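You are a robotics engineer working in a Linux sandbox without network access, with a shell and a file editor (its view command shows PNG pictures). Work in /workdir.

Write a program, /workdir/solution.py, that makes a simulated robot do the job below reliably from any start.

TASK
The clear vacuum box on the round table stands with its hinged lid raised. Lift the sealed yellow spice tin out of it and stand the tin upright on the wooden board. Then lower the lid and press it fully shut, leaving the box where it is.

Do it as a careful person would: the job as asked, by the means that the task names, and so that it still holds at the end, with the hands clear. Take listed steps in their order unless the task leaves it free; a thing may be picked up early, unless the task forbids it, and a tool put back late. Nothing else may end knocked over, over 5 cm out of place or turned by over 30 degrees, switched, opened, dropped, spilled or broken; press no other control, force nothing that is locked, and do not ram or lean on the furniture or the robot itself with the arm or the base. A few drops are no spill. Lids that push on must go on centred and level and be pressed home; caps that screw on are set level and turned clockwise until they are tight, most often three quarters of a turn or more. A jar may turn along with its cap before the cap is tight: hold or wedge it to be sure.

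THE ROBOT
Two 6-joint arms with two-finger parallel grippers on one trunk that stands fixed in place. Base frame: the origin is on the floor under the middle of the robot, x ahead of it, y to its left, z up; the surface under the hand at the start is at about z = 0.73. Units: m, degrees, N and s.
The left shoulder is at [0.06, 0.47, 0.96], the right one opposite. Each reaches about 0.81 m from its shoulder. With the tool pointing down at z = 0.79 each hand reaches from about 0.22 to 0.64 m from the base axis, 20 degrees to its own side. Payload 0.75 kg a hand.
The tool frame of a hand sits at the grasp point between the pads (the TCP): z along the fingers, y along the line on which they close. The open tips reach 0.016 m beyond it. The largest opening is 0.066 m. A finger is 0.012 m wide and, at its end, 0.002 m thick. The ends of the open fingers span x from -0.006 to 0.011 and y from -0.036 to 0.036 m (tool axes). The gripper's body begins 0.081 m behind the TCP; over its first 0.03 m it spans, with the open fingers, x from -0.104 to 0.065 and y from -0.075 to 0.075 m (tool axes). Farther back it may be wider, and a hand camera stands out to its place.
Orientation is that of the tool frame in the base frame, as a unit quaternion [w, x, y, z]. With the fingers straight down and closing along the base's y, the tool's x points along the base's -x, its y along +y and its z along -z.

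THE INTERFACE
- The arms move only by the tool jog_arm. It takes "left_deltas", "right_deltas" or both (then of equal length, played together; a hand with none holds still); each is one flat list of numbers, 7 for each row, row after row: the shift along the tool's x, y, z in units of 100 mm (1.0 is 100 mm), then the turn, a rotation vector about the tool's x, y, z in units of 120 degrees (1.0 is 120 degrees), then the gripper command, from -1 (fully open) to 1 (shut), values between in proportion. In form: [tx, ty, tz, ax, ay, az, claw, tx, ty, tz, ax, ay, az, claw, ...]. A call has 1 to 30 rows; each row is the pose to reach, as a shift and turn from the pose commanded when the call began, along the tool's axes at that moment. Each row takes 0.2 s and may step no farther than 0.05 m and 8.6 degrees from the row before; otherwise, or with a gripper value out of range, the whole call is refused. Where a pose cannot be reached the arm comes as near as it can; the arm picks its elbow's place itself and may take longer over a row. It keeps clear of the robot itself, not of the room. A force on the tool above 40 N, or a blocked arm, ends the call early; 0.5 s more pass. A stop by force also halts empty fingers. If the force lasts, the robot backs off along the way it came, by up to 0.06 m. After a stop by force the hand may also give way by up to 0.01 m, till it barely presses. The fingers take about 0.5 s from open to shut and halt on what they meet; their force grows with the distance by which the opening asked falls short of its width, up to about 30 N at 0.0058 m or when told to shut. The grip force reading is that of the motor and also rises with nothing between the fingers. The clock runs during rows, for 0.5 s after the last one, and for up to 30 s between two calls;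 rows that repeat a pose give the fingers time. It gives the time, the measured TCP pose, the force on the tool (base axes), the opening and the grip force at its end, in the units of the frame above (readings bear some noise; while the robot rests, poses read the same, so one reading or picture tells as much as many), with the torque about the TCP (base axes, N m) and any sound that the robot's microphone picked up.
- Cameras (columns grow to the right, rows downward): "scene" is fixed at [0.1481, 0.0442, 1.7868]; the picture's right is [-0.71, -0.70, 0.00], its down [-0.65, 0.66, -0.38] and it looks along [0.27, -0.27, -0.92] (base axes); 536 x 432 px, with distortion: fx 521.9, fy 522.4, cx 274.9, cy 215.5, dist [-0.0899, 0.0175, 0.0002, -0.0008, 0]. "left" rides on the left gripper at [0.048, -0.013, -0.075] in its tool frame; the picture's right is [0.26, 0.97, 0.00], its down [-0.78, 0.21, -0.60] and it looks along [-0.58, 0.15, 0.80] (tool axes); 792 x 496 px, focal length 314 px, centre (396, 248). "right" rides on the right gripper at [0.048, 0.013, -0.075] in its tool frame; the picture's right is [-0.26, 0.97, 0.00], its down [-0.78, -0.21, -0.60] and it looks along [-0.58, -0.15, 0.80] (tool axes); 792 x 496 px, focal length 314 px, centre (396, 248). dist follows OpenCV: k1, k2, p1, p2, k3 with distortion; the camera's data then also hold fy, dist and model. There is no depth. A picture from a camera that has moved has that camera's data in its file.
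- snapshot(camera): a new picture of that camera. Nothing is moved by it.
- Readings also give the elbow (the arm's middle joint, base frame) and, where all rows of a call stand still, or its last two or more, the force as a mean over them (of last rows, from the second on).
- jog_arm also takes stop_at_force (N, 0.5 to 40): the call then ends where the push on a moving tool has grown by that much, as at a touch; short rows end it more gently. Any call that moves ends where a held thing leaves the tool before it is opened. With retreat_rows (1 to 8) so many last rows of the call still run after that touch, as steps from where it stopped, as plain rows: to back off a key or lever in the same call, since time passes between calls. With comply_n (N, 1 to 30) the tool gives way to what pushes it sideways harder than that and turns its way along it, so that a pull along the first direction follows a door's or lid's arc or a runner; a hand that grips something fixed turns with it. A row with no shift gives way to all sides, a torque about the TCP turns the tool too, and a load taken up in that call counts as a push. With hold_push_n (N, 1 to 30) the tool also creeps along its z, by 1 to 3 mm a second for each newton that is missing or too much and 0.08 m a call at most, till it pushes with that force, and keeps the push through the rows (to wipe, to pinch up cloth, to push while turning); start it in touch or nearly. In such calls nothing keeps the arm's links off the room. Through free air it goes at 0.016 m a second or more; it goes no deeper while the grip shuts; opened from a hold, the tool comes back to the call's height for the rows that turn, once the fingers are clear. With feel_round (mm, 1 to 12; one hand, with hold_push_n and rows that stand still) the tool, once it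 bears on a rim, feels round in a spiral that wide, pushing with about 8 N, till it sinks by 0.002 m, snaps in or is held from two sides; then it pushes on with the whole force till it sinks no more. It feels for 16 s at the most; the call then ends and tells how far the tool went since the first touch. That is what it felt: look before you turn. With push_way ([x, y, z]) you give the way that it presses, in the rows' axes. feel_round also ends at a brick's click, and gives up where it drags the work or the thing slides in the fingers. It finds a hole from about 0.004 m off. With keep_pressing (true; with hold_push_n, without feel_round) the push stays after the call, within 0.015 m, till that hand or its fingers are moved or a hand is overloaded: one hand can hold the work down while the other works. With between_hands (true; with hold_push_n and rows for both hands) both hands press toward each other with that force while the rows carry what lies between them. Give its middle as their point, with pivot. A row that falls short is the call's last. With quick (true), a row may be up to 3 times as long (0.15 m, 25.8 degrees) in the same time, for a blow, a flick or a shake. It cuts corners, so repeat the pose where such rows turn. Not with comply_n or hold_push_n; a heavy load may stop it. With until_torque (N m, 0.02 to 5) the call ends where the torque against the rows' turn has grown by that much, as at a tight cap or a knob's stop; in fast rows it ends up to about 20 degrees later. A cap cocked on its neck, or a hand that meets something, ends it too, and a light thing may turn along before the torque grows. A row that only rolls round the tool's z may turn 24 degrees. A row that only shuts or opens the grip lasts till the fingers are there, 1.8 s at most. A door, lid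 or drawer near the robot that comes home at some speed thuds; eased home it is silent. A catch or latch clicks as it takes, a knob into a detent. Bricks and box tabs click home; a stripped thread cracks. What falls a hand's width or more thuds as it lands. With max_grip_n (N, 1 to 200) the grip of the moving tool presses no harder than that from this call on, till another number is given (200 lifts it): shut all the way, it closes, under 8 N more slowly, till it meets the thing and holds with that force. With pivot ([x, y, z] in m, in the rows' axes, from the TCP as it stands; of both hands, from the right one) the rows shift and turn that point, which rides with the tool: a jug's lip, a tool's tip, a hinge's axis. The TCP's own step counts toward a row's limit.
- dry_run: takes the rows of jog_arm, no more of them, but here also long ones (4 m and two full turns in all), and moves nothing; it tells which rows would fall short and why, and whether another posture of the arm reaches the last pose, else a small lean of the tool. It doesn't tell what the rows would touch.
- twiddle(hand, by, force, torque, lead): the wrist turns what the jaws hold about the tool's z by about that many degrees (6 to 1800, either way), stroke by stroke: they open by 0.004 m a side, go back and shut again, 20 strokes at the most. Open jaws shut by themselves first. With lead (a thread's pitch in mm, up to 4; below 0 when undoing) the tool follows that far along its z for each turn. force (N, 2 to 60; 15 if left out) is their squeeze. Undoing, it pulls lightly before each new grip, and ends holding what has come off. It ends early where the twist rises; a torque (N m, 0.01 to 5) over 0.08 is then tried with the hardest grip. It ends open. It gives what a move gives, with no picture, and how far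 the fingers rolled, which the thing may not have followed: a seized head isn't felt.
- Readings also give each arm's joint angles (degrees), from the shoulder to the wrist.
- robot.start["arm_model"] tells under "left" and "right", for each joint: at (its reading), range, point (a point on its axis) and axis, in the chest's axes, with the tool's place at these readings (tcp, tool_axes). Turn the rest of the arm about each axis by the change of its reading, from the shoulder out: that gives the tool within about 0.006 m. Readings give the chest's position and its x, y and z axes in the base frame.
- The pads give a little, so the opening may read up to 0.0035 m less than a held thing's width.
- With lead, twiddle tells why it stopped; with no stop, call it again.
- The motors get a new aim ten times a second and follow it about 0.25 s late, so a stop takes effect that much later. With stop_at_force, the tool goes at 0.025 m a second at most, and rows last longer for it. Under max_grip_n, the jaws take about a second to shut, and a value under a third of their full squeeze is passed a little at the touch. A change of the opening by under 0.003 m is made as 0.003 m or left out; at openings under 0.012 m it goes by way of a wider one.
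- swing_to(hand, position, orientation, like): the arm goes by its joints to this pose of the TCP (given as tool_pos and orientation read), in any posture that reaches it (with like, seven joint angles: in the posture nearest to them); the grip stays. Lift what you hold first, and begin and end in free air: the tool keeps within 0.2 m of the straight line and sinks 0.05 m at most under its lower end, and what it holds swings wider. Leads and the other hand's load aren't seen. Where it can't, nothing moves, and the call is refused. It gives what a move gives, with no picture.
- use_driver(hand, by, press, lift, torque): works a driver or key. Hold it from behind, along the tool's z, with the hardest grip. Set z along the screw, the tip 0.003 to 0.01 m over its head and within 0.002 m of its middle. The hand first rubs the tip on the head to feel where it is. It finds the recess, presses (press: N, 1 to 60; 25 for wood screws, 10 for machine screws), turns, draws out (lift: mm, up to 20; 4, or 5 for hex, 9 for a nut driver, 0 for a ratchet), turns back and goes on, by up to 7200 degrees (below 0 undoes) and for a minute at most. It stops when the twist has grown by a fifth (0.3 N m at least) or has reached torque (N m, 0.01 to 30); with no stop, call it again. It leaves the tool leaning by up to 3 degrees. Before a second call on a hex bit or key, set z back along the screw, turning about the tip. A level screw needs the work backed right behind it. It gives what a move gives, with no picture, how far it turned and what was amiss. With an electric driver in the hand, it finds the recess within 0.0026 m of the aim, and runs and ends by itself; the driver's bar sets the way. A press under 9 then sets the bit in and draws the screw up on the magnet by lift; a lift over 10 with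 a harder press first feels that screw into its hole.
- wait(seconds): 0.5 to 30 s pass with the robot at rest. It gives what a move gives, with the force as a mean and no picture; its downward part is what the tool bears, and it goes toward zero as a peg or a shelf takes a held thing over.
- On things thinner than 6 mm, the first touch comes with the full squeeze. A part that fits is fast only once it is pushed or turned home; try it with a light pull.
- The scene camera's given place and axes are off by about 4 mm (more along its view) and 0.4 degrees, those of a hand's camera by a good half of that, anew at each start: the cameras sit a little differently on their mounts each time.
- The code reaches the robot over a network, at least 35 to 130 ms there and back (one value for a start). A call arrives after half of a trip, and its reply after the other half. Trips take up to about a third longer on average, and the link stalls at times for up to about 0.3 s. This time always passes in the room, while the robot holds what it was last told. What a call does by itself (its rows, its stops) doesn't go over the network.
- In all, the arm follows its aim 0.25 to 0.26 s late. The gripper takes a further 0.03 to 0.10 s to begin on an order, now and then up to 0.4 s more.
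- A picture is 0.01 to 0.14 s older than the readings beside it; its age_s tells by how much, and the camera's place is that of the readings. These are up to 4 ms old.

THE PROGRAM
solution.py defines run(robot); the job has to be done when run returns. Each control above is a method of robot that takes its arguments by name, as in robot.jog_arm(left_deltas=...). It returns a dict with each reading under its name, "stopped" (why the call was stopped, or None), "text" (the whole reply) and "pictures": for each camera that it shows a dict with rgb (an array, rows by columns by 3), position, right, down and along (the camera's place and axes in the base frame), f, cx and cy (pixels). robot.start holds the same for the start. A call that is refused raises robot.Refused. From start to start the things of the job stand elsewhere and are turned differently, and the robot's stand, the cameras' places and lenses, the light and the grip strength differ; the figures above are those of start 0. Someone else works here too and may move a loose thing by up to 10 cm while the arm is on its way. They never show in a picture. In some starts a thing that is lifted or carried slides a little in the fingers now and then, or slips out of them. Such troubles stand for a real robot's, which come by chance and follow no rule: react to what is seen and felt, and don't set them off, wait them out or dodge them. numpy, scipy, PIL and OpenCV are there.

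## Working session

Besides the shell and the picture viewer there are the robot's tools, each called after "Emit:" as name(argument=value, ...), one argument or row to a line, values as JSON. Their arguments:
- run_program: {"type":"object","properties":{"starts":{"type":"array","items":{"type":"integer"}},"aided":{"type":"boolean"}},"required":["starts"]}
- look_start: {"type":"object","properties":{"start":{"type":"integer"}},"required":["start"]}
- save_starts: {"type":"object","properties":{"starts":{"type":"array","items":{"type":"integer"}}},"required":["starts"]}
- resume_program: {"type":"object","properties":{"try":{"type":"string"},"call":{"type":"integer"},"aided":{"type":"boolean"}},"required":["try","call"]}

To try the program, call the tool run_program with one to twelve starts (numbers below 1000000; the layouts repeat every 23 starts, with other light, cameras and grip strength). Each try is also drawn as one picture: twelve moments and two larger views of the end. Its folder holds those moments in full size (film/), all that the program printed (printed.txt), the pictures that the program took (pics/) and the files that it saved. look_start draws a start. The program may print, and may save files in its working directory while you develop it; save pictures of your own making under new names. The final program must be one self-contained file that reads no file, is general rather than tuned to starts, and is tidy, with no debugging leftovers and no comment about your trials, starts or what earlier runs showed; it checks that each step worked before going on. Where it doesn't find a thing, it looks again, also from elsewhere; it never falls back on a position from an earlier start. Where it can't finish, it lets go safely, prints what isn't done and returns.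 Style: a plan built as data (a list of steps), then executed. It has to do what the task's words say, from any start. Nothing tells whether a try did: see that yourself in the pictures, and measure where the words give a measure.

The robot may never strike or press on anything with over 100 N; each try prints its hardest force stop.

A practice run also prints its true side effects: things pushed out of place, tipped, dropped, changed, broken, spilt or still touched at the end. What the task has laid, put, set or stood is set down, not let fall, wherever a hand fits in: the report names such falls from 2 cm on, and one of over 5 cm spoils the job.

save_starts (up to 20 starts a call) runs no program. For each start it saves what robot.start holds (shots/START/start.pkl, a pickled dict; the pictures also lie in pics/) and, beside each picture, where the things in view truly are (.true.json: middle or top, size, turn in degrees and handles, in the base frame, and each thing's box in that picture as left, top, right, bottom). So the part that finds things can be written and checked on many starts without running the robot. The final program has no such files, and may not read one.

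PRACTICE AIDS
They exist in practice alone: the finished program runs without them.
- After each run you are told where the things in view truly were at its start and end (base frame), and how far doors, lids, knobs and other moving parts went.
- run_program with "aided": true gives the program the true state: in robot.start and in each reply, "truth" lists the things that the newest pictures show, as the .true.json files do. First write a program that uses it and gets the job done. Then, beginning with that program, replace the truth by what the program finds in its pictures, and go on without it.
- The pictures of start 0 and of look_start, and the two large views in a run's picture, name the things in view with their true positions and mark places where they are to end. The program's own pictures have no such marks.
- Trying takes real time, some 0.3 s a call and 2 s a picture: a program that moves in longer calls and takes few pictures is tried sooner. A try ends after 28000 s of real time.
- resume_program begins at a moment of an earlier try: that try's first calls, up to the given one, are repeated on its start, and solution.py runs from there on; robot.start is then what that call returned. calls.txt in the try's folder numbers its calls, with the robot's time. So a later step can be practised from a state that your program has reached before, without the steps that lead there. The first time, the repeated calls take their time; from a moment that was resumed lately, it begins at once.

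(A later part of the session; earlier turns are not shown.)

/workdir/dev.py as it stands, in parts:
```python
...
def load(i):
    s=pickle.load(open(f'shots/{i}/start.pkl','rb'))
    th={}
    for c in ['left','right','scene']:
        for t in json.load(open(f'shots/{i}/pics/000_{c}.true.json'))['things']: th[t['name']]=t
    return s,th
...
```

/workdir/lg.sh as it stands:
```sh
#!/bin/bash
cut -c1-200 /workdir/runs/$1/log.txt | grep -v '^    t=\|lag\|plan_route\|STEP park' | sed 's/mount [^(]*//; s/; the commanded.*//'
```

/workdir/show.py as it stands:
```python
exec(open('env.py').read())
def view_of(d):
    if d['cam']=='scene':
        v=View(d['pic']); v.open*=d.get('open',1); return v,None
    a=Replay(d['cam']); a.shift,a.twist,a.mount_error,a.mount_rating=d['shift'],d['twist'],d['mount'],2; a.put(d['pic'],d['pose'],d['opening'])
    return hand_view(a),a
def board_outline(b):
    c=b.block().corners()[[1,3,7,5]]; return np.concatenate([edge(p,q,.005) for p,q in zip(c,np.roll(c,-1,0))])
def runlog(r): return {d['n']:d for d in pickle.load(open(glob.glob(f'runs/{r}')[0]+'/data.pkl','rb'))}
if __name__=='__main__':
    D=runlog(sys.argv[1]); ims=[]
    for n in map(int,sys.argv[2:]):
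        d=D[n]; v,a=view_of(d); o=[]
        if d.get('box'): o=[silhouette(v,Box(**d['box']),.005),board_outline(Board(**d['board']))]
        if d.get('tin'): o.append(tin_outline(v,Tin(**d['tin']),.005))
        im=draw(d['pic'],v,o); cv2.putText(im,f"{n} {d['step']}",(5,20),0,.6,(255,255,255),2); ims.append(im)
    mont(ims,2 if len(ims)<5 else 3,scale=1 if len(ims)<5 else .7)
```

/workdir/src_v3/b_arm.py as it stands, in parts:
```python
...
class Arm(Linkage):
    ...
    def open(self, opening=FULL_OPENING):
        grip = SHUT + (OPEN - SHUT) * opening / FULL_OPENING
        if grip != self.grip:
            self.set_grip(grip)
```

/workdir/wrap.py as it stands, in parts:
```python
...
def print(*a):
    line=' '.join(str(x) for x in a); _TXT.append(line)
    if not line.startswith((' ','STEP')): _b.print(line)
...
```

```bash
cd /workdir && ./lg.sh 022_start1 | grep -v 'register: [0-9]* 0.[0-4]\|find_board' | head -190
```

```text
STEP survey the table
   scene 1 ([0.443, 0.052, 0.771], 0)
   find_box: 0.73 [439.8, 51.0] -45.2 (0.7s)
STEP look into the tub
   view 2 ([0.443, 0.052, 0.771], 0)
   register: 90 0.70 shift [6.2, -1.5, 2.6] turn [1.9, 1.5, -1.4] (1.3s)
   tin 0.88 [440.6, 51.0, 773.7] [0.0, 0.0, 1.0]
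   planning for tin in box frame [0.6, 0.6, 43.7] axis [0. 0. 1.], 3 spots
   transfer ('right', 0.012, (0.003, 0.004), 0.066, 0.5, 'hd 65 tilt 29 lean -8 xz 0.46', [339.8, -235.6, 777.0], [0.0, 0.0, 1.0]) (3.8s)
STEP look at the tin
   view 3 ([0.443, 0.052, 0.771], 0)
   register: 90 0.85 shift [-5.1, 2.9, 3.0] turn [1.7, -0.4, 1.9] (0.6s)
   tin 1.01 [442.9, 50.8, 766.4] [0.0, 0.0, 1.0]
STEP hover over the tin
   view 4 ([0.424, 0.004, 0.771], 0)
   tin 0.62 [423.5, -0.0, 770.3] [0.0, 0.0, 1.0]
Planning anew after: hover over the tin: the tin is not as it was planned for
   planning for tin in box frame [24.7, -47.5, 40.3] axis [0. 0. 1.], 3 spots
   transfer ('left', 0.022, (0.003, 0.004), 0.066, 1.03, 'hd -48 tilt 49 lean 8 xz -0.74', [325.4, -203.7, 777.0], [0.0, 0.0, 1.0]) (7.1s)
STEP look at the tin
   view 5 ([0.424, 0.004, 0.771], 0)
   tin 1.22 [422.7, 0.2, 769.9] [0.0, 0.0, 1.0]
STEP hover over the tin
   view 6 ([0.424, 0.004, 0.771], 0)
   tin 1.22 [425.9, 1.1, 771.1] [0.0, 0.0, 1.0]
      miss at 0.065: [1.1, 2.6, -0.7]
   view 7 ([0.424, 0.004, 0.771], 0)
   tin 1.20 [426.2, 1.4, 771.2] [0.0, 0.0, 1.0]
      miss at 0.065: [1.0, -0.2, 0.9]
STEP line up with the tin
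   view 8 ([0.424, 0.004, 0.771], 0)
   tin 1.18 [426.9, 1.3, 771.7] [0.0, 0.0, 1.0]
      miss at 0.035: [-1.4, 0.8, -0.1]
STEP close in on the tin
   view 9 ([0.424, 0.004, 0.771], 0)
   follow 1.16 [426.7, -0.8, 769.9] [0.0, 0.0, 1.0]
      miss at 0: [5.3, -5.1, 22.2]
Planning anew after: close in on the tin: the fingers do not get round the tin
STEP survey the table
   scene 10 ([0.424, 0.004, 0.771], 0)
   find_box: 0.72 [439.9, 50.6] -45.1 (2.0s)
   search_tin: 0.39 [445.0, -1.3, 752.3] [-0.97, -0.26, 0.02] (1.7s)
   scene 11 ([0.424, 0.004, 0.771], 0)
   search_tin: 0.45 [447.1, -1.5, 761.9] [0.0, 0.0, 1.0] (2.8s)
   view 12 ([0.424, 0.004, 0.771], 0)
   search_tin: 0.36 [469.6, 34.3, 776.0] [0.0, 0.0, 1.0] (2.1s)
   view 13 ([0.424, 0.004, 0.771], 0)
   search_tin: 0.32 [461.7, 59.7, 754.7] [0.75, 0.67, 0.04] (1.7s)
   view 14 ([0.424, 0.004, 0.771], 0)
   search_tin: 0.62 [439.5, -14.7, 769.5] [0.7, 0.71, 0.02] (3.8s)
   view 15 ([0.424, 0.004, 0.771], 0)
   search_tin: 0.57 [466.3, 42.8, 756.3] [0.71, -0.71, 0.03] (1.6s)
STEP look into the tub
   view 16 ([0.424, 0.004, 0.771], 0)
   register: 90 0.70 shift [1.8, -4.3, 2.1] turn [-0.9, -0.9, 2.2] (1.1s)
   tin 0.86 [421.0, 2.8, 774.5] [0.0, 0.0, 1.0]
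   planning for tin in box frame [20.5, -47.2, 44.5] axis [0. 0. 1.], 3 spots
   transfer ('right', 0.003, (0.003, 0.004), 0.066, 0.95, 'hd 42 tilt 43 lean -16 xz -0.62', [340.1, -235.4, 777.0], [0.0, 0.0, 1.0]) (10.3s)
STEP look at the tin
   view 17 ([0.424, 0.004, 0.771], 0)
   register: 90 0.73 shift [-10.0, 8.6, 1.0] turn [-1.2, -0.6, 0.9] (0.8s)
   tin 0.74 [420.6, 2.2, 770.9] [0.0, 0.0, 1.0]
STEP hover over the tin
   view 18 ([0.424, 0.004, 0.771], 0)
   tin 0.69 [419.8, 2.3, 770.7] [0.0, 0.0, 1.0]
      miss at 0.065: [-1.4, -0.0, 0.1]
STEP line up with the tin
   view 19 ([0.424, 0.004, 0.771], 0)
   tin 0.75 [419.0, 2.2, 771.0] [0.0, 0.0, 1.0]
      miss at 0.035: [0.3, 0.4, -0.7]
STEP close in on the tin
   view 20 ([0.424, 0.004, 0.771], 0)
   follow 0.56 [419.5, 2.5, 772.4] [0.0, 0.0, 1.0]
      miss at 0: [0.1, 0.0, 0.5]
      miss at 0: [0.1, 0.0, 0.5]
STEP grip the tin
STEP lift the tin
Planning anew after: lift the tin: DEV drop
STEP survey the table
   scene 21 ([0.432, -0.02, 0.761], 90)
   find_box: 0.72 [446.1, 15.7] -29.2 (1.9s)
   search_tin: 0.87 [428.5, -17.1, 753.3] [1.0, -0.02, -0.01] (2.4s)
STEP look into the tub
   view 22 ([0.432, -0.02, 0.761], 90)
   register: 90 0.78 shift [-1.3, -4.7, 1.7] turn [0.1, -0.8, 0.2] (1.0s)
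   tin 1.47 [428.9, -21.8, 758.1] [-1.0, -0.01, 0.01]
   planning for tin in box frame [3.3, -41.1, 28.1] axis [-0.87 -0.5   0.01], 3 spots
   transfer ('left', 0.056, (0.004, 0.014), 0.06, 0.45, 'hd -25 tilt 24 lean 20 xz 0.21', [459.2, 8.4, 762.4], [-0.9, -0.5, 0.0]) (26.2s)
STEP look at the tin
   view 23 ([0.432, -0.02, 0.761], 90)
   register: 90 0.83 shift [-0.1, 0.1, -1.7] turn [-0.9, -0.3, -0.9] (0.9s)
   tin 1.53 [429.0, -21.9, 760.4] [-1.0, -0.01, -0.01]
STEP hover over the tin
   view 24 ([0.432, -0.02, 0.761], 90)
   tin 1.53 [431.5, -20.0, 760.4] [-1.0, -0.01, -0.0]
      miss at 0.065: [3.5, -1.4, -0.0]
   view 25 ([0.432, -0.02, 0.761], 90)
   tin 1.50 [431.3, -20.2, 760.8] [-1.0, -0.01, -0.0]
      miss at 0.065: [-0.4, -0.6, 0.5]
STEP line up with the tin
   view 26 ([0.432, -0.02, 0.761], 90)
   tin 1.41 [432.1, -19.9, 761.1] [-1.0, -0.02, -0.0]
      miss at 0.035: [0.5, 1.2, 0.5]
STEP close in on the tin
   view 27 ([0.432, -0.02, 0.761], 90)
   follow 1.24 [432.9, -19.6, 760.6] [-1.0, -0.01, 0.01]
      miss at 0: [0.6, -0.5, 1.7]
      miss at 0: [0.6, -0.5, 1.7]
STEP grip the tin
STEP draw the tin away from the tub's walls
STEP set the tin down
STEP let go of the tin
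STEP survey the table
   scene 28 ([0.458, 0.008, 0.761], 90)
   find_box: 0.72 [446.1, 15.8] -29.2 (1.8s)
   search_tin: 0.78 [438.9, 12.4, 754.8] [0.9, -0.42, -0.11] (2.4s)
STEP look into the tub
   view 29 ([0.458, 0.008, 0.761], 90)
   register: 90 0.76 shift [-2.3, -3.8, 1.9] turn [0.7, 0.0, 1.1] (0.9s)
   tin 1.40 [455.3, 6.3, 758.6] [-1.0, 0.02, 0.01]
   planning for tin in box frame [12.7, -3.9, 28.6] axis [-0.88 -0.47  0.01], 3 spots
   transfer ('right', 0.04, (0.003, 0.006), 0.066, 0.68, 'hd 27 tilt 30 lean 1 xz 0.49', [340.1, -235.6, 777.0], [0.0, 0.0, 1.0]) (7.8s)
STEP look at the tin
   view 30 ([0.458, 0.008, 0.761], 90)
   register: 90 0.51 shift [-7.1, 3.3, 0.8] turn [1.0, -0.4, -0.5] (0.5s)
   tin 1.39 [457.3, 6.0, 759.4] [-1.0, 0.01, -0.01]
STEP hover over the tin
   view 31 ([0.458, 0.008, 0.761], 90)
   tin 1.44 [457.2, 5.5, 759.4] [-1.0, 0.04, -0.05]
      miss at 0.065: [-2.2, -0.5, 1.0]
STEP line up with the tin
   view 32 ([0.458, 0.008, 0.761], 90)
   tin 1.43 [456.3, 4.2, 760.3] [-1.0, 0.01, -0.01]
      miss at 0.035: [0.6, 2.4, 0.1]
   view 33 ([0.458, 0.008, 0.761], 90)
   tin 1.46 [456.2, 4.3, 759.7] [-1.0, 0.01, -0.02]
      miss at 0.035: [-0.5, -0.7, -0.0]
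STEP close in on the tin
   view 34 ([0.458, 0.008, 0.761], 90)
   follow 1.30 [455.7, 4.1, 760.2] [-1.0, 0.02, -0.01]
      miss at 0: [-1.8, -0.2, 0.6]
      miss at 0: [-1.8, -0.2, 0.6]
STEP grip the tin
STEP lift the tin
STEP carry the tin
STEP check the board
   scene 35 ([0.344, -0.238, 0.852], 2)
STEP bring the tin down
STEP set the tin down
STEP let go of the tin
STEP survey the table
   scene 36 ([0.343, -0.24, 0.777], 0)
   find_box: 0.73 [446.2, 15.6] -29.2 (1.8s)
   search_tin: 1.05 [341.6, -240.8, 779.5] [0.0, 0.0, 1.0] (2.3s)
   plan_lid_push: right (-0.136, -0.065, 0) hd 79 tilt 25 lean 0 xz -0.42 (0.2s)
   plan_lid_push: left (-0.157, 0, -0.002) hd -21 tilt 15 lean 0 xz -0.26 (0.2s)
STEP look at the lid
   view 37 ([0.343, -0.24, 0.777], 0)
   register: 90 0.64 shift [-6.6, 4.2, 0.8] turn [0.0, -1.3, -0.9] (0.6s)
   register: 0 0.58 shift [-21.3, -15.7, 11.0] turn [4.1, -2.8, -1.3] (0.4s)
   register: 90 0.64 shift [-6.6, 4.2, 0.8] turn [0.0, -1.3, -0.9] (0.5s)
   register: 85 0.66 shift [-7.0, 13.4, 7.1] turn [-2.5, -1.4, -0.9] (0.5s)
   register: 90 0.64 shift [-6.6, 4.2, 0.8] turn [0.0, -1.3, -0.9] (0.5s)
   read_lid: 85 true 89.5 (4.8s)
   register: 85 0.66 shift [-7.0, 13.4, 7.1] turn [-2.5, -1.4, -0.9] (0.5s)
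STEP swing the lid down
STEP look at the lid
   view 38 ([0.343, -0.24, 0.777], 0)
   register: 25 0.82 shift [2.4, -3.1, 2.7] turn [0.3, 0.5, 0.5] (0.6s)
   read_lid: 25 true 23.2 (0.6s)
   register: 25 0.82 shift [2.4, -3.1, 2.7] turn [0.3, 0.5, 0.5] (0.5s)
STEP lower the lid
STEP press the lid home
STEP survey the table
   scene 39 ([0.343, -0.24, 0.777], 0)
   find_box: 0.79 [446.7, 15.6] -29.0 (1.8s)
   search_tin: 1.05 [343.0, -241.5, 787.9] [0.0, 0.0, 1.0] (2.4s)
The tin stands on the board and the lid is shut.
```

```bash
cd /workdir && ./lg.sh 022_start0 | grep -v 'register: [0-9]* 0.[0-4]\|find_board' | head -70; grep -n -A25 'STEP grip' runs/022_start15/log.txt | cut -c1-180 | head -40
```

```text
STEP survey the table
   scene 1 ([0.573, -0.078, 0.771], 0)
   find_box: 0.70 [572.6, -79.1] -44.9 (0.8s)
STEP look into the tub
   view 2 ([0.573, -0.078, 0.771], 0)
   register: 90 0.75 shift [1.3, 2.3, 2.1] turn [-1.2, -1.5, -1.5] (1.2s)
   tin 1.04 [572.8, -78.9, 772.1] [0.0, 0.0, 1.0]
   planning for tin in box frame [-0.0, 0.3, 42.1] axis [0. 0. 1.], 3 spots
   transfer ('right', 0.012, (0.003, 0.004), 0.066, 0.41, 'hd 45 tilt 28 lean 0 xz -0.47', [367.6, -379.2, 777.0], [0.0, 0.0, 1.0]) (1.7s)
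STEP look at the tin
   view 3 ([0.573, -0.078, 0.771], 0)
   register: 90 0.75 shift [1.2, -2.1, 1.0] turn [0.7, 0.3, 0.3] (0.9s)
   tin 1.00 [572.3, -79.3, 773.0] [0.0, 0.0, 1.0]
STEP hover over the tin
   view 4 ([0.523, -0.1, 0.771], 0)
   tin 0.83 [525.6, -103.8, 771.0] [0.0, 0.0, 1.0]
Planning anew after: hover over the tin: the tin is not as it was planned for
   planning for tin in box frame [-15.9, -50.7, 41.0] axis [0. 0. 1.], 3 spots
   transfer ('right', 0.003, (0.003, 0.004), 0.066, 0.78, 'hd 70 tilt 16 lean 0 xz -0.28', [367.6, -379.2, 777.0], [0.0, 0.0, 1.0]) (2.3s)
STEP look at the tin
   view 5 ([0.523, -0.1, 0.771], 0)
   register: 90 0.79 shift [-5.5, 0.4, -4.6] turn [-1.4, -0.7, -0.2] (0.8s)
   tin 0.79 [528.1, -99.3, 760.8] [0.0, 0.0, 1.0]
STEP hover over the tin
   view 6 ([0.523, -0.1, 0.771], 0)
   tin 0.78 [523.1, -103.1, 769.4] [0.0, 0.0, 1.0]
      miss at 0.065: [2.8, -1.3, -10.7]
   view 7 ([0.523, -0.1, 0.771], 0)
   tin 0.77 [523.2, -102.9, 769.3] [0.0, 0.0, 1.0]
      miss at 0.065: [0.1, 0.3, 1.2]
STEP line up with the tin
   view 8 ([0.523, -0.1, 0.771], 0)
   tin 0.70 [521.7, -103.8, 771.0] [0.0, 0.0, 1.0]
      miss at 0.035: [0.9, 0.6, -1.9]
STEP close in on the tin
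   view 9 ([0.523, -0.1, 0.771], 0)
   follow 0.62 [519.6, -105.0, 773.1] [0.0, 0.0, 1.0]
      miss at 0: [0.1, -0.1, 1.1]
      miss at 0: [0.1, -0.1, 1.1]
STEP grip the tin
STEP lift the tin
Planning anew after: lift the tin: DEV drop
STEP survey the table
   scene 10 ([0.598, -0.046, 0.771], 0)
   find_box: 0.63 [574.6, -93.5] -38.0 (1.7s)
   search_tin: 1.13 [600.6, -47.1, 766.9] [0.0, 0.0, 1.0] (2.2s)
STEP look into the tub
   view 11 ([0.598, -0.046, 0.771], 0)
   register: 90 0.81 shift [-0.1, 2.1, 1.2] turn [-0.0, 0.6, -0.4] (0.8s)
   tin 1.26 [599.7, -46.5, 768.9] [0.0, 0.0, 1.0]
   planning for tin in box frame [-9.1, 52.5, 38.9] axis [0. 0. 1.], 3 spots
   transfer ('right', 0.003, (0.003, 0.004), 0.066, 0.77, 'hd 73 tilt 36 lean 0 xz -0.59', [367.4, -379.1, 777.0], [0.0, 0.0, 1.0]) (2.5s)
STEP look at the tin
   view 12 ([0.598, -0.046, 0.771], 0)
   register: 90 0.76 shift [-3.3, 3.1, -1.9] turn [0.7, 1.2, 1.2] (0.8s)
   tin 1.39 [599.5, -46.4, 769.8] [0.0, 0.0, 1.0]
STEP hover over the tin
   view 13 ([0.598, -0.046, 0.771], 0)
   tin 1.34 [598.9, -47.7, 771.2] [0.0, 0.0, 1.0]
      miss at 0.065: [0.1, -1.6, -0.9]
STEP line up with the tin
   view 14 ([0.598, -0.046, 0.771], 0)
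   tin 1.34 [599.3, -47.9, 771.5] [0.0, 0.0, 1.0]
      miss at 0.035: [-1.0, 0.3, 0.9]
STEP close in on the tin
   view 15 ([0.598, -0.046, 0.771], 0)
   follow 1.27 [598.7, -47.6, 771.8] [0.0, 0.0, 1.0]
      miss at 0: [0.9, 0.8, -0.2]
      miss at 0: [0.9, 0.8, -0.2]
STEP grip the tin
55:STEP grip the tin
56-    t=69.9 right at [561.8, 16.4, 809.0] F [-6.0, -6.0, 4.0] o 50.4 g 32.8 slack 9
57-STEP lift the tin
58-    t=72.6 right at [555.8, 23.1, 901.9] F [2.0, 2.0, -8.0] o 50.4 g 32.1 slack 17
59-   plan_route: 0.05 m, joints [  2.   2.  10.   0.   9. 113.], z 0.864..0.900 (0.0s)
60-    t=78.4 right at [518.7, 33.0, 860.1] F [16.0, 22.0, -6.0] o 50.4 g 32.7 slack 18
61-    t=80.0 right at [518.2, 32.9, 861.3] F [12.0, 15.0, -6.0] o 65.9 g 0.1 slack 19
62-Planning anew after: lift the tin: DEV drop
63-STEP park the left arm
64-STEP park the right arm
65-    t=83.5 right at [519.4, 32.2, 894.8] F [-1.0, -3.0, -8.0] o 65.9 g 0.0 slack 21
66-   plan_route: 0.77 m, joints [84. 70. 48. 28. 65. 68.], z 0.904..1.146 (0.2s)
67-    t=93.7 right at [241.1, -583.9, 1145.1] F [2.0, 0.0, -11.0] o 65.9 g 0.0 slack 16
68-STEP survey the table
69-   scene 7 ([0.565, -0.006, 0.762], 90)
70-   find_box: 0.60 [564.7, 7.0] -41.6 (1.7s)
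71-   search_tin: 1.15 [576.7, -1.2, 754.5] [-0.76, 0.65, -0.01] (2.3s)
72-   find_board: 0.92 [376.3, -231.5] 99.3 (0.4s)
73-STEP park the right arm
74-STEP look into the tub
75-   plan_route: 0.75 m, joints [75. 67. 41.  1. 47.  9.], z 0.917..1.144 (0.0s)
76-    t=107.3 left at [520.9, 48.9, 916.2] F [-15.0, 15.0, -0.0] o 65.9 g 0.0 slack 25
77-   view 8 mount 0.94 [2.9, -0.8, 2.1] ([0.565, -0.006, 0.762], 90)
78-   register: 0 0.74 shift [5.0, 6.3, 21.7] turn [0.4, -0.4, -0.0] (0.5s)
79-   tin 1.31 [570.2, -0.7, 782.0] [-0.77, 0.64, 0.02]
80-   planning for tin in box frame [9.2, -2.1, 52.0] axis [-1.   -0.03  0.02], 3 spots
```

```bash
cd /workdir && grep -n -B22 -A12 'STEP grip' runs/022_start1/log.txt | cut -c1-180 | head -40; grep -n -A10 'STEP grip' runs/022_start0/log.txt | cut -c1-180 | head -14;  grep -n -A14 'STEP close in' runs/022_start1/log.txt | cut -c1-180 | head -20; python3 show.py 022_start1 8 9 19 20
```

```text
130-STEP line up with the tin
131-    t=217.6 right at [394.6, 3.8, 835.4] F [-9.0, -18.0, 3.0] o 66.0 g 0.1 slack 20
132-    t=218.4 right at [396.2, 3.8, 835.1] F [-7.0, -14.0, 4.0] o 66.0 g 0.0 slack 20
133-    t=219.3 right at [395.6, 4.3, 833.3] F [-6.0, -19.0, 3.0] o 66.0 g 0.0 slack 20
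134-   view 19 mount 0.93 [-3.6, 1.7, 4.5] ([0.424, 0.004, 0.771], 0)
135-   tin 0.75 [419.0, 2.2, 771.0] [0.0, 0.0, 1.0]
136-      miss at 0.035: [0.3, 0.4, -0.7]
137-STEP close in on the tin
138-    t=223.1 right at [400.9, 6.0, 829.4] F [-4.0, -6.0, 4.0] o 66.0 g 0.0 slack 19
139-      lag [0.8, 1.7, 1.1]
140-    t=224.1 right at [404.2, 4.7, 822.5] F [-10.0, -19.0, 5.0] o 66.0 g 0.1 slack 18
141-      lag [-0.4, 0.6, -0.7]
142-    t=225.2 right at [409.5, 4.1, 818.2] F [-10.0, -19.0, 5.0] o 66.0 g 0.2 slack 17
143-      lag [0.3, 0.2, 0.1]
144-    t=226.2 right at [413.4, 3.8, 813.2] F [-10.0, -17.0, 5.0] o 66.0 g 0.1 slack 16
145-      lag [-0.4, 0.1, 0.3]
146-    t=227.2 right at [417.9, 3.3, 808.2] F [-10.0, -17.0, 6.0] o 66.0 g 0.1 slack 16
147-      lag [-0.5, -0.2, 0.4]
148-   view 20 mount 0.93 [-3.6, 1.7, 4.5] ([0.424, 0.004, 0.771], 0)
149-   follow 0.56 [419.5, 2.5, 772.4] [0.0, 0.0, 1.0]
150-      miss at 0: [0.1, 0.0, 0.5]
151-      miss at 0: [0.1, 0.0, 0.5]
152:STEP grip the tin
153-    t=230.4 right at [420.1, 4.7, 809.7] F [-6.0, -12.0, 4.0] o 53.8 g 24.0 slack 16
154-STEP lift the tin
155-    t=233.2 right at [403.5, 32.0, 902.8] F [0.0, -4.0, -9.0] o 53.8 g 23.8 slack 20
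156-   plan_route: 0.07 m, joints [  6.   4.  12.  18.  22. 170.], z 0.864..0.901 (0.3s)
157-    t=242.3 right at [390.5, 52.4, 861.4] F [12.0, 24.0, -5.0] o 53.8 g 23.7 slack 24
158-    t=244.0 right at [390.8, 52.4, 862.3] F [4.0, 8.0, -6.0] o 65.8 g 0.0 slack 24
159-Planning anew after: lift the tin: DEV drop
160-STEP park the left arm
161-STEP park the right arm
162-    t=247.3 right at [391.5, 51.7, 893.8] F [-1.0, -1.0, -9.0] o 65.8 g 0.1 slack 26
163-   plan_route: 0.74 m, joints [ 93.  94.  79.  23.  54. 108.], z 0.923..1.147 (0.2s)
164-    t=258.9 right at [219.1, -579.5, 1147.9] F [-5.0, 5.0, -11.0] o 65.8 g 0.0 slack 16
--
194-      miss at 0.065: [-0.4, -0.6, 0.5]
195-STEP line up with the tin
196-    t=318.7 left at [429.4, 4.9, 832.7] F [-8.0, 10.0, 1.0] o 60.0 g 0.1 slack 27
197-    t=320.1 left at [436.2, -2.2, 804.6] F [-12.0, 14.0, 4.0] o 60.0 g 0.0 slack 22
71:STEP grip the tin
72-    t=66.7 right at [523.9, -101.9, 808.8] F [-9.0, -6.0, 2.0] o 50.2 g 30.7 slack 19
73-STEP lift the tin
74-    t=69.5 right at [529.8, -97.1, 903.3] F [-1.0, 0.0, -8.0] o 50.2 g 29.6 slack 24
75-   plan_route: 0.10 m, joints [ 14.   5.  24.  91.  16. 163.], z 0.864..0.902 (0.4s)
76-    t=81.9 right at [543.7, -67.1, 862.8] F [1.0, 1.0, 4.0] o 50.2 g 29.5 slack 14
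77-    t=83.5 right at [543.8, -66.6, 862.7] F [1.0, 4.0, 2.0] o 66.0 g 0.1 slack 14
78-Planning anew after: lift the tin: DEV drop
79-STEP park the left arm
80-STEP park the right arm
81-    t=86.7 right at [543.2, -66.8, 891.3] F [12.0, 16.0, -8.0] o 66.0 g 0.0 slack 10
--
130:STEP grip the tin
131-    t=141.9 right at [600.3, -47.7, 809.2] F [-12.0, -11.0, 2.0] o 49.5 g 30.2 slack 10
62:STEP close in on the tin
63-    t=106.5 left at [427.1, 24.7, 807.4] F [-12.0, 10.0, 4.0] o 66.0 g 0.1 slack 24
64-      lag [0.1, 0.6, 0.3]
65-    t=107.5 left at [429.1, 19.0, 808.6] F [-11.0, 13.0, 10.0] o 66.0 g 0.0 slack 24
66-      lag [2.2, 0.3, 5.9]
67-    t=108.5 left at [430.6, 12.7, 807.1] F [-7.0, 8.0, 10.0] o 65.3 g 0.0 slack 23
68-      lag [3.9, -0.5, 8.8]
69-    t=109.4 left at [430.5, 12.8, 806.9] F [-4.0, 2.0, -2.0] o 65.3 g 0.0 slack 23
70-   view 9 mount 0.94 [-3.6, -0.6, 2.6] ([0.424, 0.004, 0.771], 0)
71-   follow 1.16 [426.7, -0.8, 769.9] [0.0, 0.0, 1.0]
72-      miss at 0: [5.3, -5.1, 22.2]
73-Planning anew after: close in on the tin: the fingers do not get round the tin
74-STEP park the left arm
75-    t=113.3 left at [432.3, 72.1, 861.6] F [12.0, -9.0, -7.0] o 66.0 g 0.1 slack 33
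76-   plan_route: 0.67 m, joints [ 64.  59.   2.  72.  60. 120.], z 0.877..1.145 (0.0s)
--
137:STEP close in on the tin
138-    t=223.1 right at [400.9, 6.0, 829.4] F [-4.0, -6.0, 4.0] o 66.0 g 0.0 slack 19
139-      lag [0.8, 1.7, 1.1]
140-    t=224.1 right at [404.2, 4.7, 822.5] F [-10.0, -19.0, 5.0] o 66.0 g 0.1 slack 18
```

View /workdir/v/h.png

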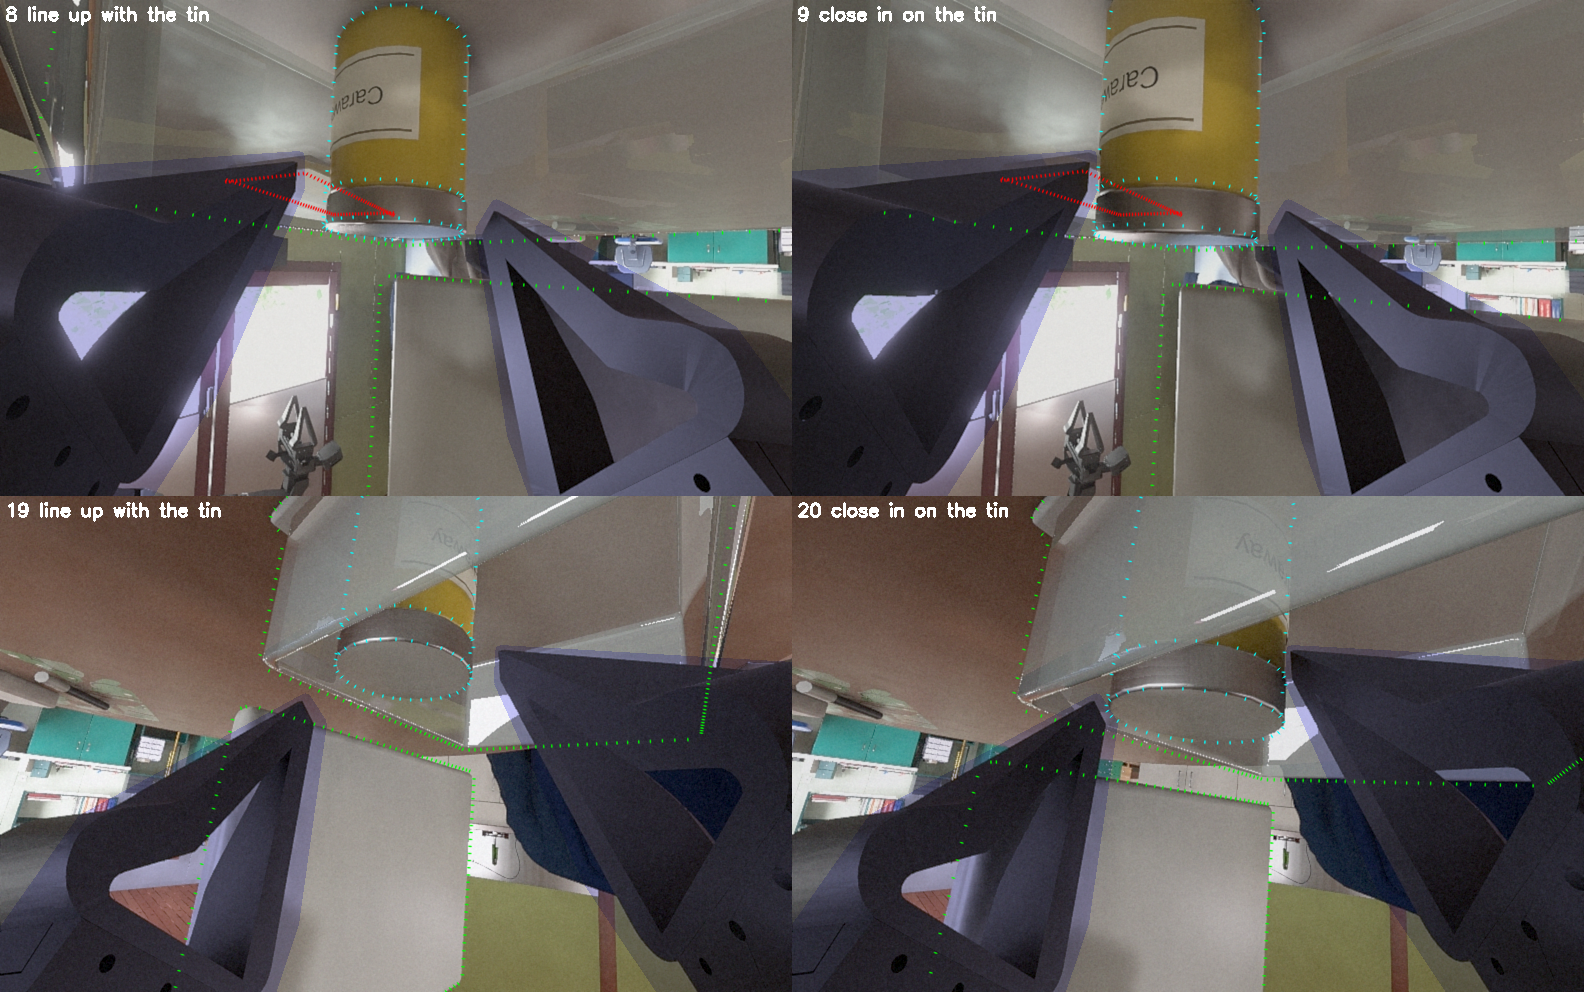

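```bash
cd /workdir && python3 - <<'E'
import pickle
D=pickle.load(open('runs/022_start1/data.pkl','rb'))
for d in D[19:22]:
    print(d['n'],d['step'])
    for t in d['truth']: print('   ',t)
E
head -30 runs/022_start1/calls.txt | cut -c1-200
```

```text
20 close in on the tin
    {'name': 'spice tin', 'centre': [0.424, 0.004, 0.771], 'size': [0.052, 0.052, 0.07], 'yaw': -133.0, 'tilt': 0, 'foot_top_z': [0.736, 0.806]}
    {'name': 'cheese board', 'centre': [0.342, -0.235, 0.736], 'size': [0.18, 0.1, 0.012], 'yaw': -66.0, 'tilt': 0, 'foot_top_z': [0.73, 0.742]}
    {'name': 'vacuum box lid', 'centre': [0.491, 0.005, 0.899], 'handles': [[0.49, 0.005, 0.985]], 'moves': 'turns', 'axis': [0.71, 0.71, 0.0], 'pivot': [0.496, -0.001, 0.822], 'now': 90.0, 'shut_open': [0.0, 90.0]}
    {'name': 'vacuum box', 'centre': [0.425, 0.035, 0.767], 'size': [0.23, 0.15, 0.075], 'yaw': -135.0, 'tilt': 0, 'foot_top_z': [0.73, 0.805]}
    {'name': 'vacuum box air key', 'centre': [0.463, -0.038, 0.927], 'handles': [[0.465, -0.041, 0.927]], 'moves': 'slides', 'axis': [-0.71, 0.71, 0.0], 'now': -0.0, 'shut_open': [0.0, 0.003]}
    {'name': 'vacuum box pump', 'centre': [0.552, 0.0, 0.887], 'handles': [[0.561, -0.01, 0.887]], 'moves': 'slides', 'axis': [-0.71, 0.71, 0.0], 'now': -0.0, 'shut_open': [0.0, 0.028]}
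21 survey the table
    {'name': 'spice tin', 'centre': [0.432, -0.02, 0.761], 'size': [0.052, 0.052, 0.07], 'yaw': -89.0, 'tilt': 90, 'foot_top_z': [0.729, 0.793]}
    {'name': 'cheese board', 'centre': [0.342, -0.235, 0.736], 'size': [0.18, 0.1, 0.012], 'yaw': -66.0, 'tilt': 0, 'foot_top_z': [0.73, 0.742]}
    {'name': 'vacuum box lid', 'centre': [0.508, -0.015, 0.898], 'handles': [[0.506, -0.014, 0.985]], 'moves': 'turns', 'axis': [0.49, 0.87, 0.0], 'pivot': [0.515, -0.019, 0.822], 'now': 89.5, 'shut_open': [0.0, 90.0]}
22 look into the tub
    {'name': 'spice tin', 'centre': [0.432, -0.02, 0.761], 'size': [0.052, 0.052, 0.07], 'yaw': -89.0, 'tilt': 90, 'foot_top_z': [0.729, 0.793]}
    {'name': 'cheese board', 'centre': [0.342, -0.235, 0.736], 'size': [0.18, 0.1, 0.012], 'yaw': -66.0, 'tilt': 0, 'foot_top_z': [0.73, 0.742]}
    {'name': 'vacuum box lid', 'centre': [0.508, -0.015, 0.898], 'handles': [[0.506, -0.014, 0.985]], 'moves': 'turns', 'axis': [0.49, 0.87, 0.0], 'pivot': [0.515, -0.019, 0.822], 'now': 89.5, 'shut_open': [0.0, 90.0]}
    {'name': 'vacuum box air key', 'centre': [0.493, -0.064, 0.927], 'handles': [[0.495, -0.065, 0.927]], 'moves': 'slides', 'axis': [-0.87, 0.49, -0.01], 'now': -0.0, 'shut_open': [0.0, 0.003]}
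    {'name': 'vacuum box pump', 'centre': [0.568, -0.003, 0.887], 'handles': [[0.58, -0.01, 0.887]], 'moves': 'slides', 'axis': [-0.87, 0.49, -0.01], 'now': -0.0, 'shut_open': [0.0, 0.028]}
    {'name': 'vacuum box', 'centre': [0.437, -0.004, 0.767], 'size': [0.23, 0.15, 0.075], 'yaw': -119.0, 'tilt': 0, 'foot_top_z': [0.73, 0.805]}
1 0.8 s swing_to
2 1.8 s swing_to
3 8.2 s jog_arm
4 14.8 s jog_arm
5 14.9 s snapshot
6 23.0 s jog_arm
7 24.6 s jog_arm
8 25.8 s wait
9 25.9 s snapshot
10 38.0 s jog_arm
11 39.6 s jog_arm
12 46.5 s jog_arm
13 50.5 s jog_arm
14 51.7 s wait
15 51.8 s snapshot
16 56.3 s jog_arm
17 57.5 s wait
18 57.6 s snapshot
19 67.2 s jog_arm
20 74.1 s jog_arm
21 79.9 s jog_arm
22 86.6 s jog_arm
23 88.2 s jog_arm
24 89.4 s wait
25 89.5 s snapshot
26 93.6 s jog_arm
27 94.4 s jog_arm
28 95.6 s wait
29 95.7 s snapshot
30 97.8 s jog_arm
```

```bash
cd /workdir && grep -h "Planning anew\|held thing" runs/*/printed.txt | grep -i "left the tool\|not in the fingers" | sed 's/; the comm.*//; s/(left hand)//; s/(right hand)//' | sed 's/row [0-9]*//' | sort | uniq -c | sort -rn; for r in runs/0*/; do n=$(grep -c "left the tool" $r/printed.txt); echo -n "$(basename $r):$n "; done
```

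```text
     21 Planning anew after: lift the tin: stopped in  : the held thing left the tool
      3 Planning anew after: lift the tin: the tin is not in the fingers
      2 Planning anew after: carry the tin: stopped in  : the held thing left the tool
      1 Planning anew after: set the tin down: stopped in  : the held thing left the tool
      1    STOPPED stopped in  : the held thing left the tool
003_start0:0 004_start0:0 005_start8:0 006_start0:0 006_start3:0 006_start8:0 007_start0:0 007_start1:0 007_start13:0 008_start17:0 008_start21:0 008_start22:0 008_start35:0 008_start6:0 008_start8:0 009_start13:0 010_start13:2 011_start0:0 011_start1:0 011_start10:1 011_start35:0 011_start6:0 011_start8:0 012_start11:0 012_start14:0 012_start15:0 012_start16:0 012_start18:0 012_start19:0 012_start2:0 012_start20:0 012_start4:0 012_start5:1 012_start7:0 012_start9:0 013_start10:1 013_start11:0 013_start14:0 013_start5:2 013_start7:2 013_start8:0 014_start10:1 014_start12:0 014_start14:0 014_start17:0 014_start3:0 014_start8:0 015_start0:0 015_start1:0 015_start13:1 015_start19:0 015_start20:0 015_start21:1 016_start100:5 016_start101:1 016_start102:4 016_start103:0 016_start104:0 016_start105:0 017_start100:0 017_start102:0 021_start200:2 021_start201:0 021_start202:0 021_start203:0 022_start0:0 022_start1:0 022_start10:0 022_start15:0 022_start19:0 022_start5:1 
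```

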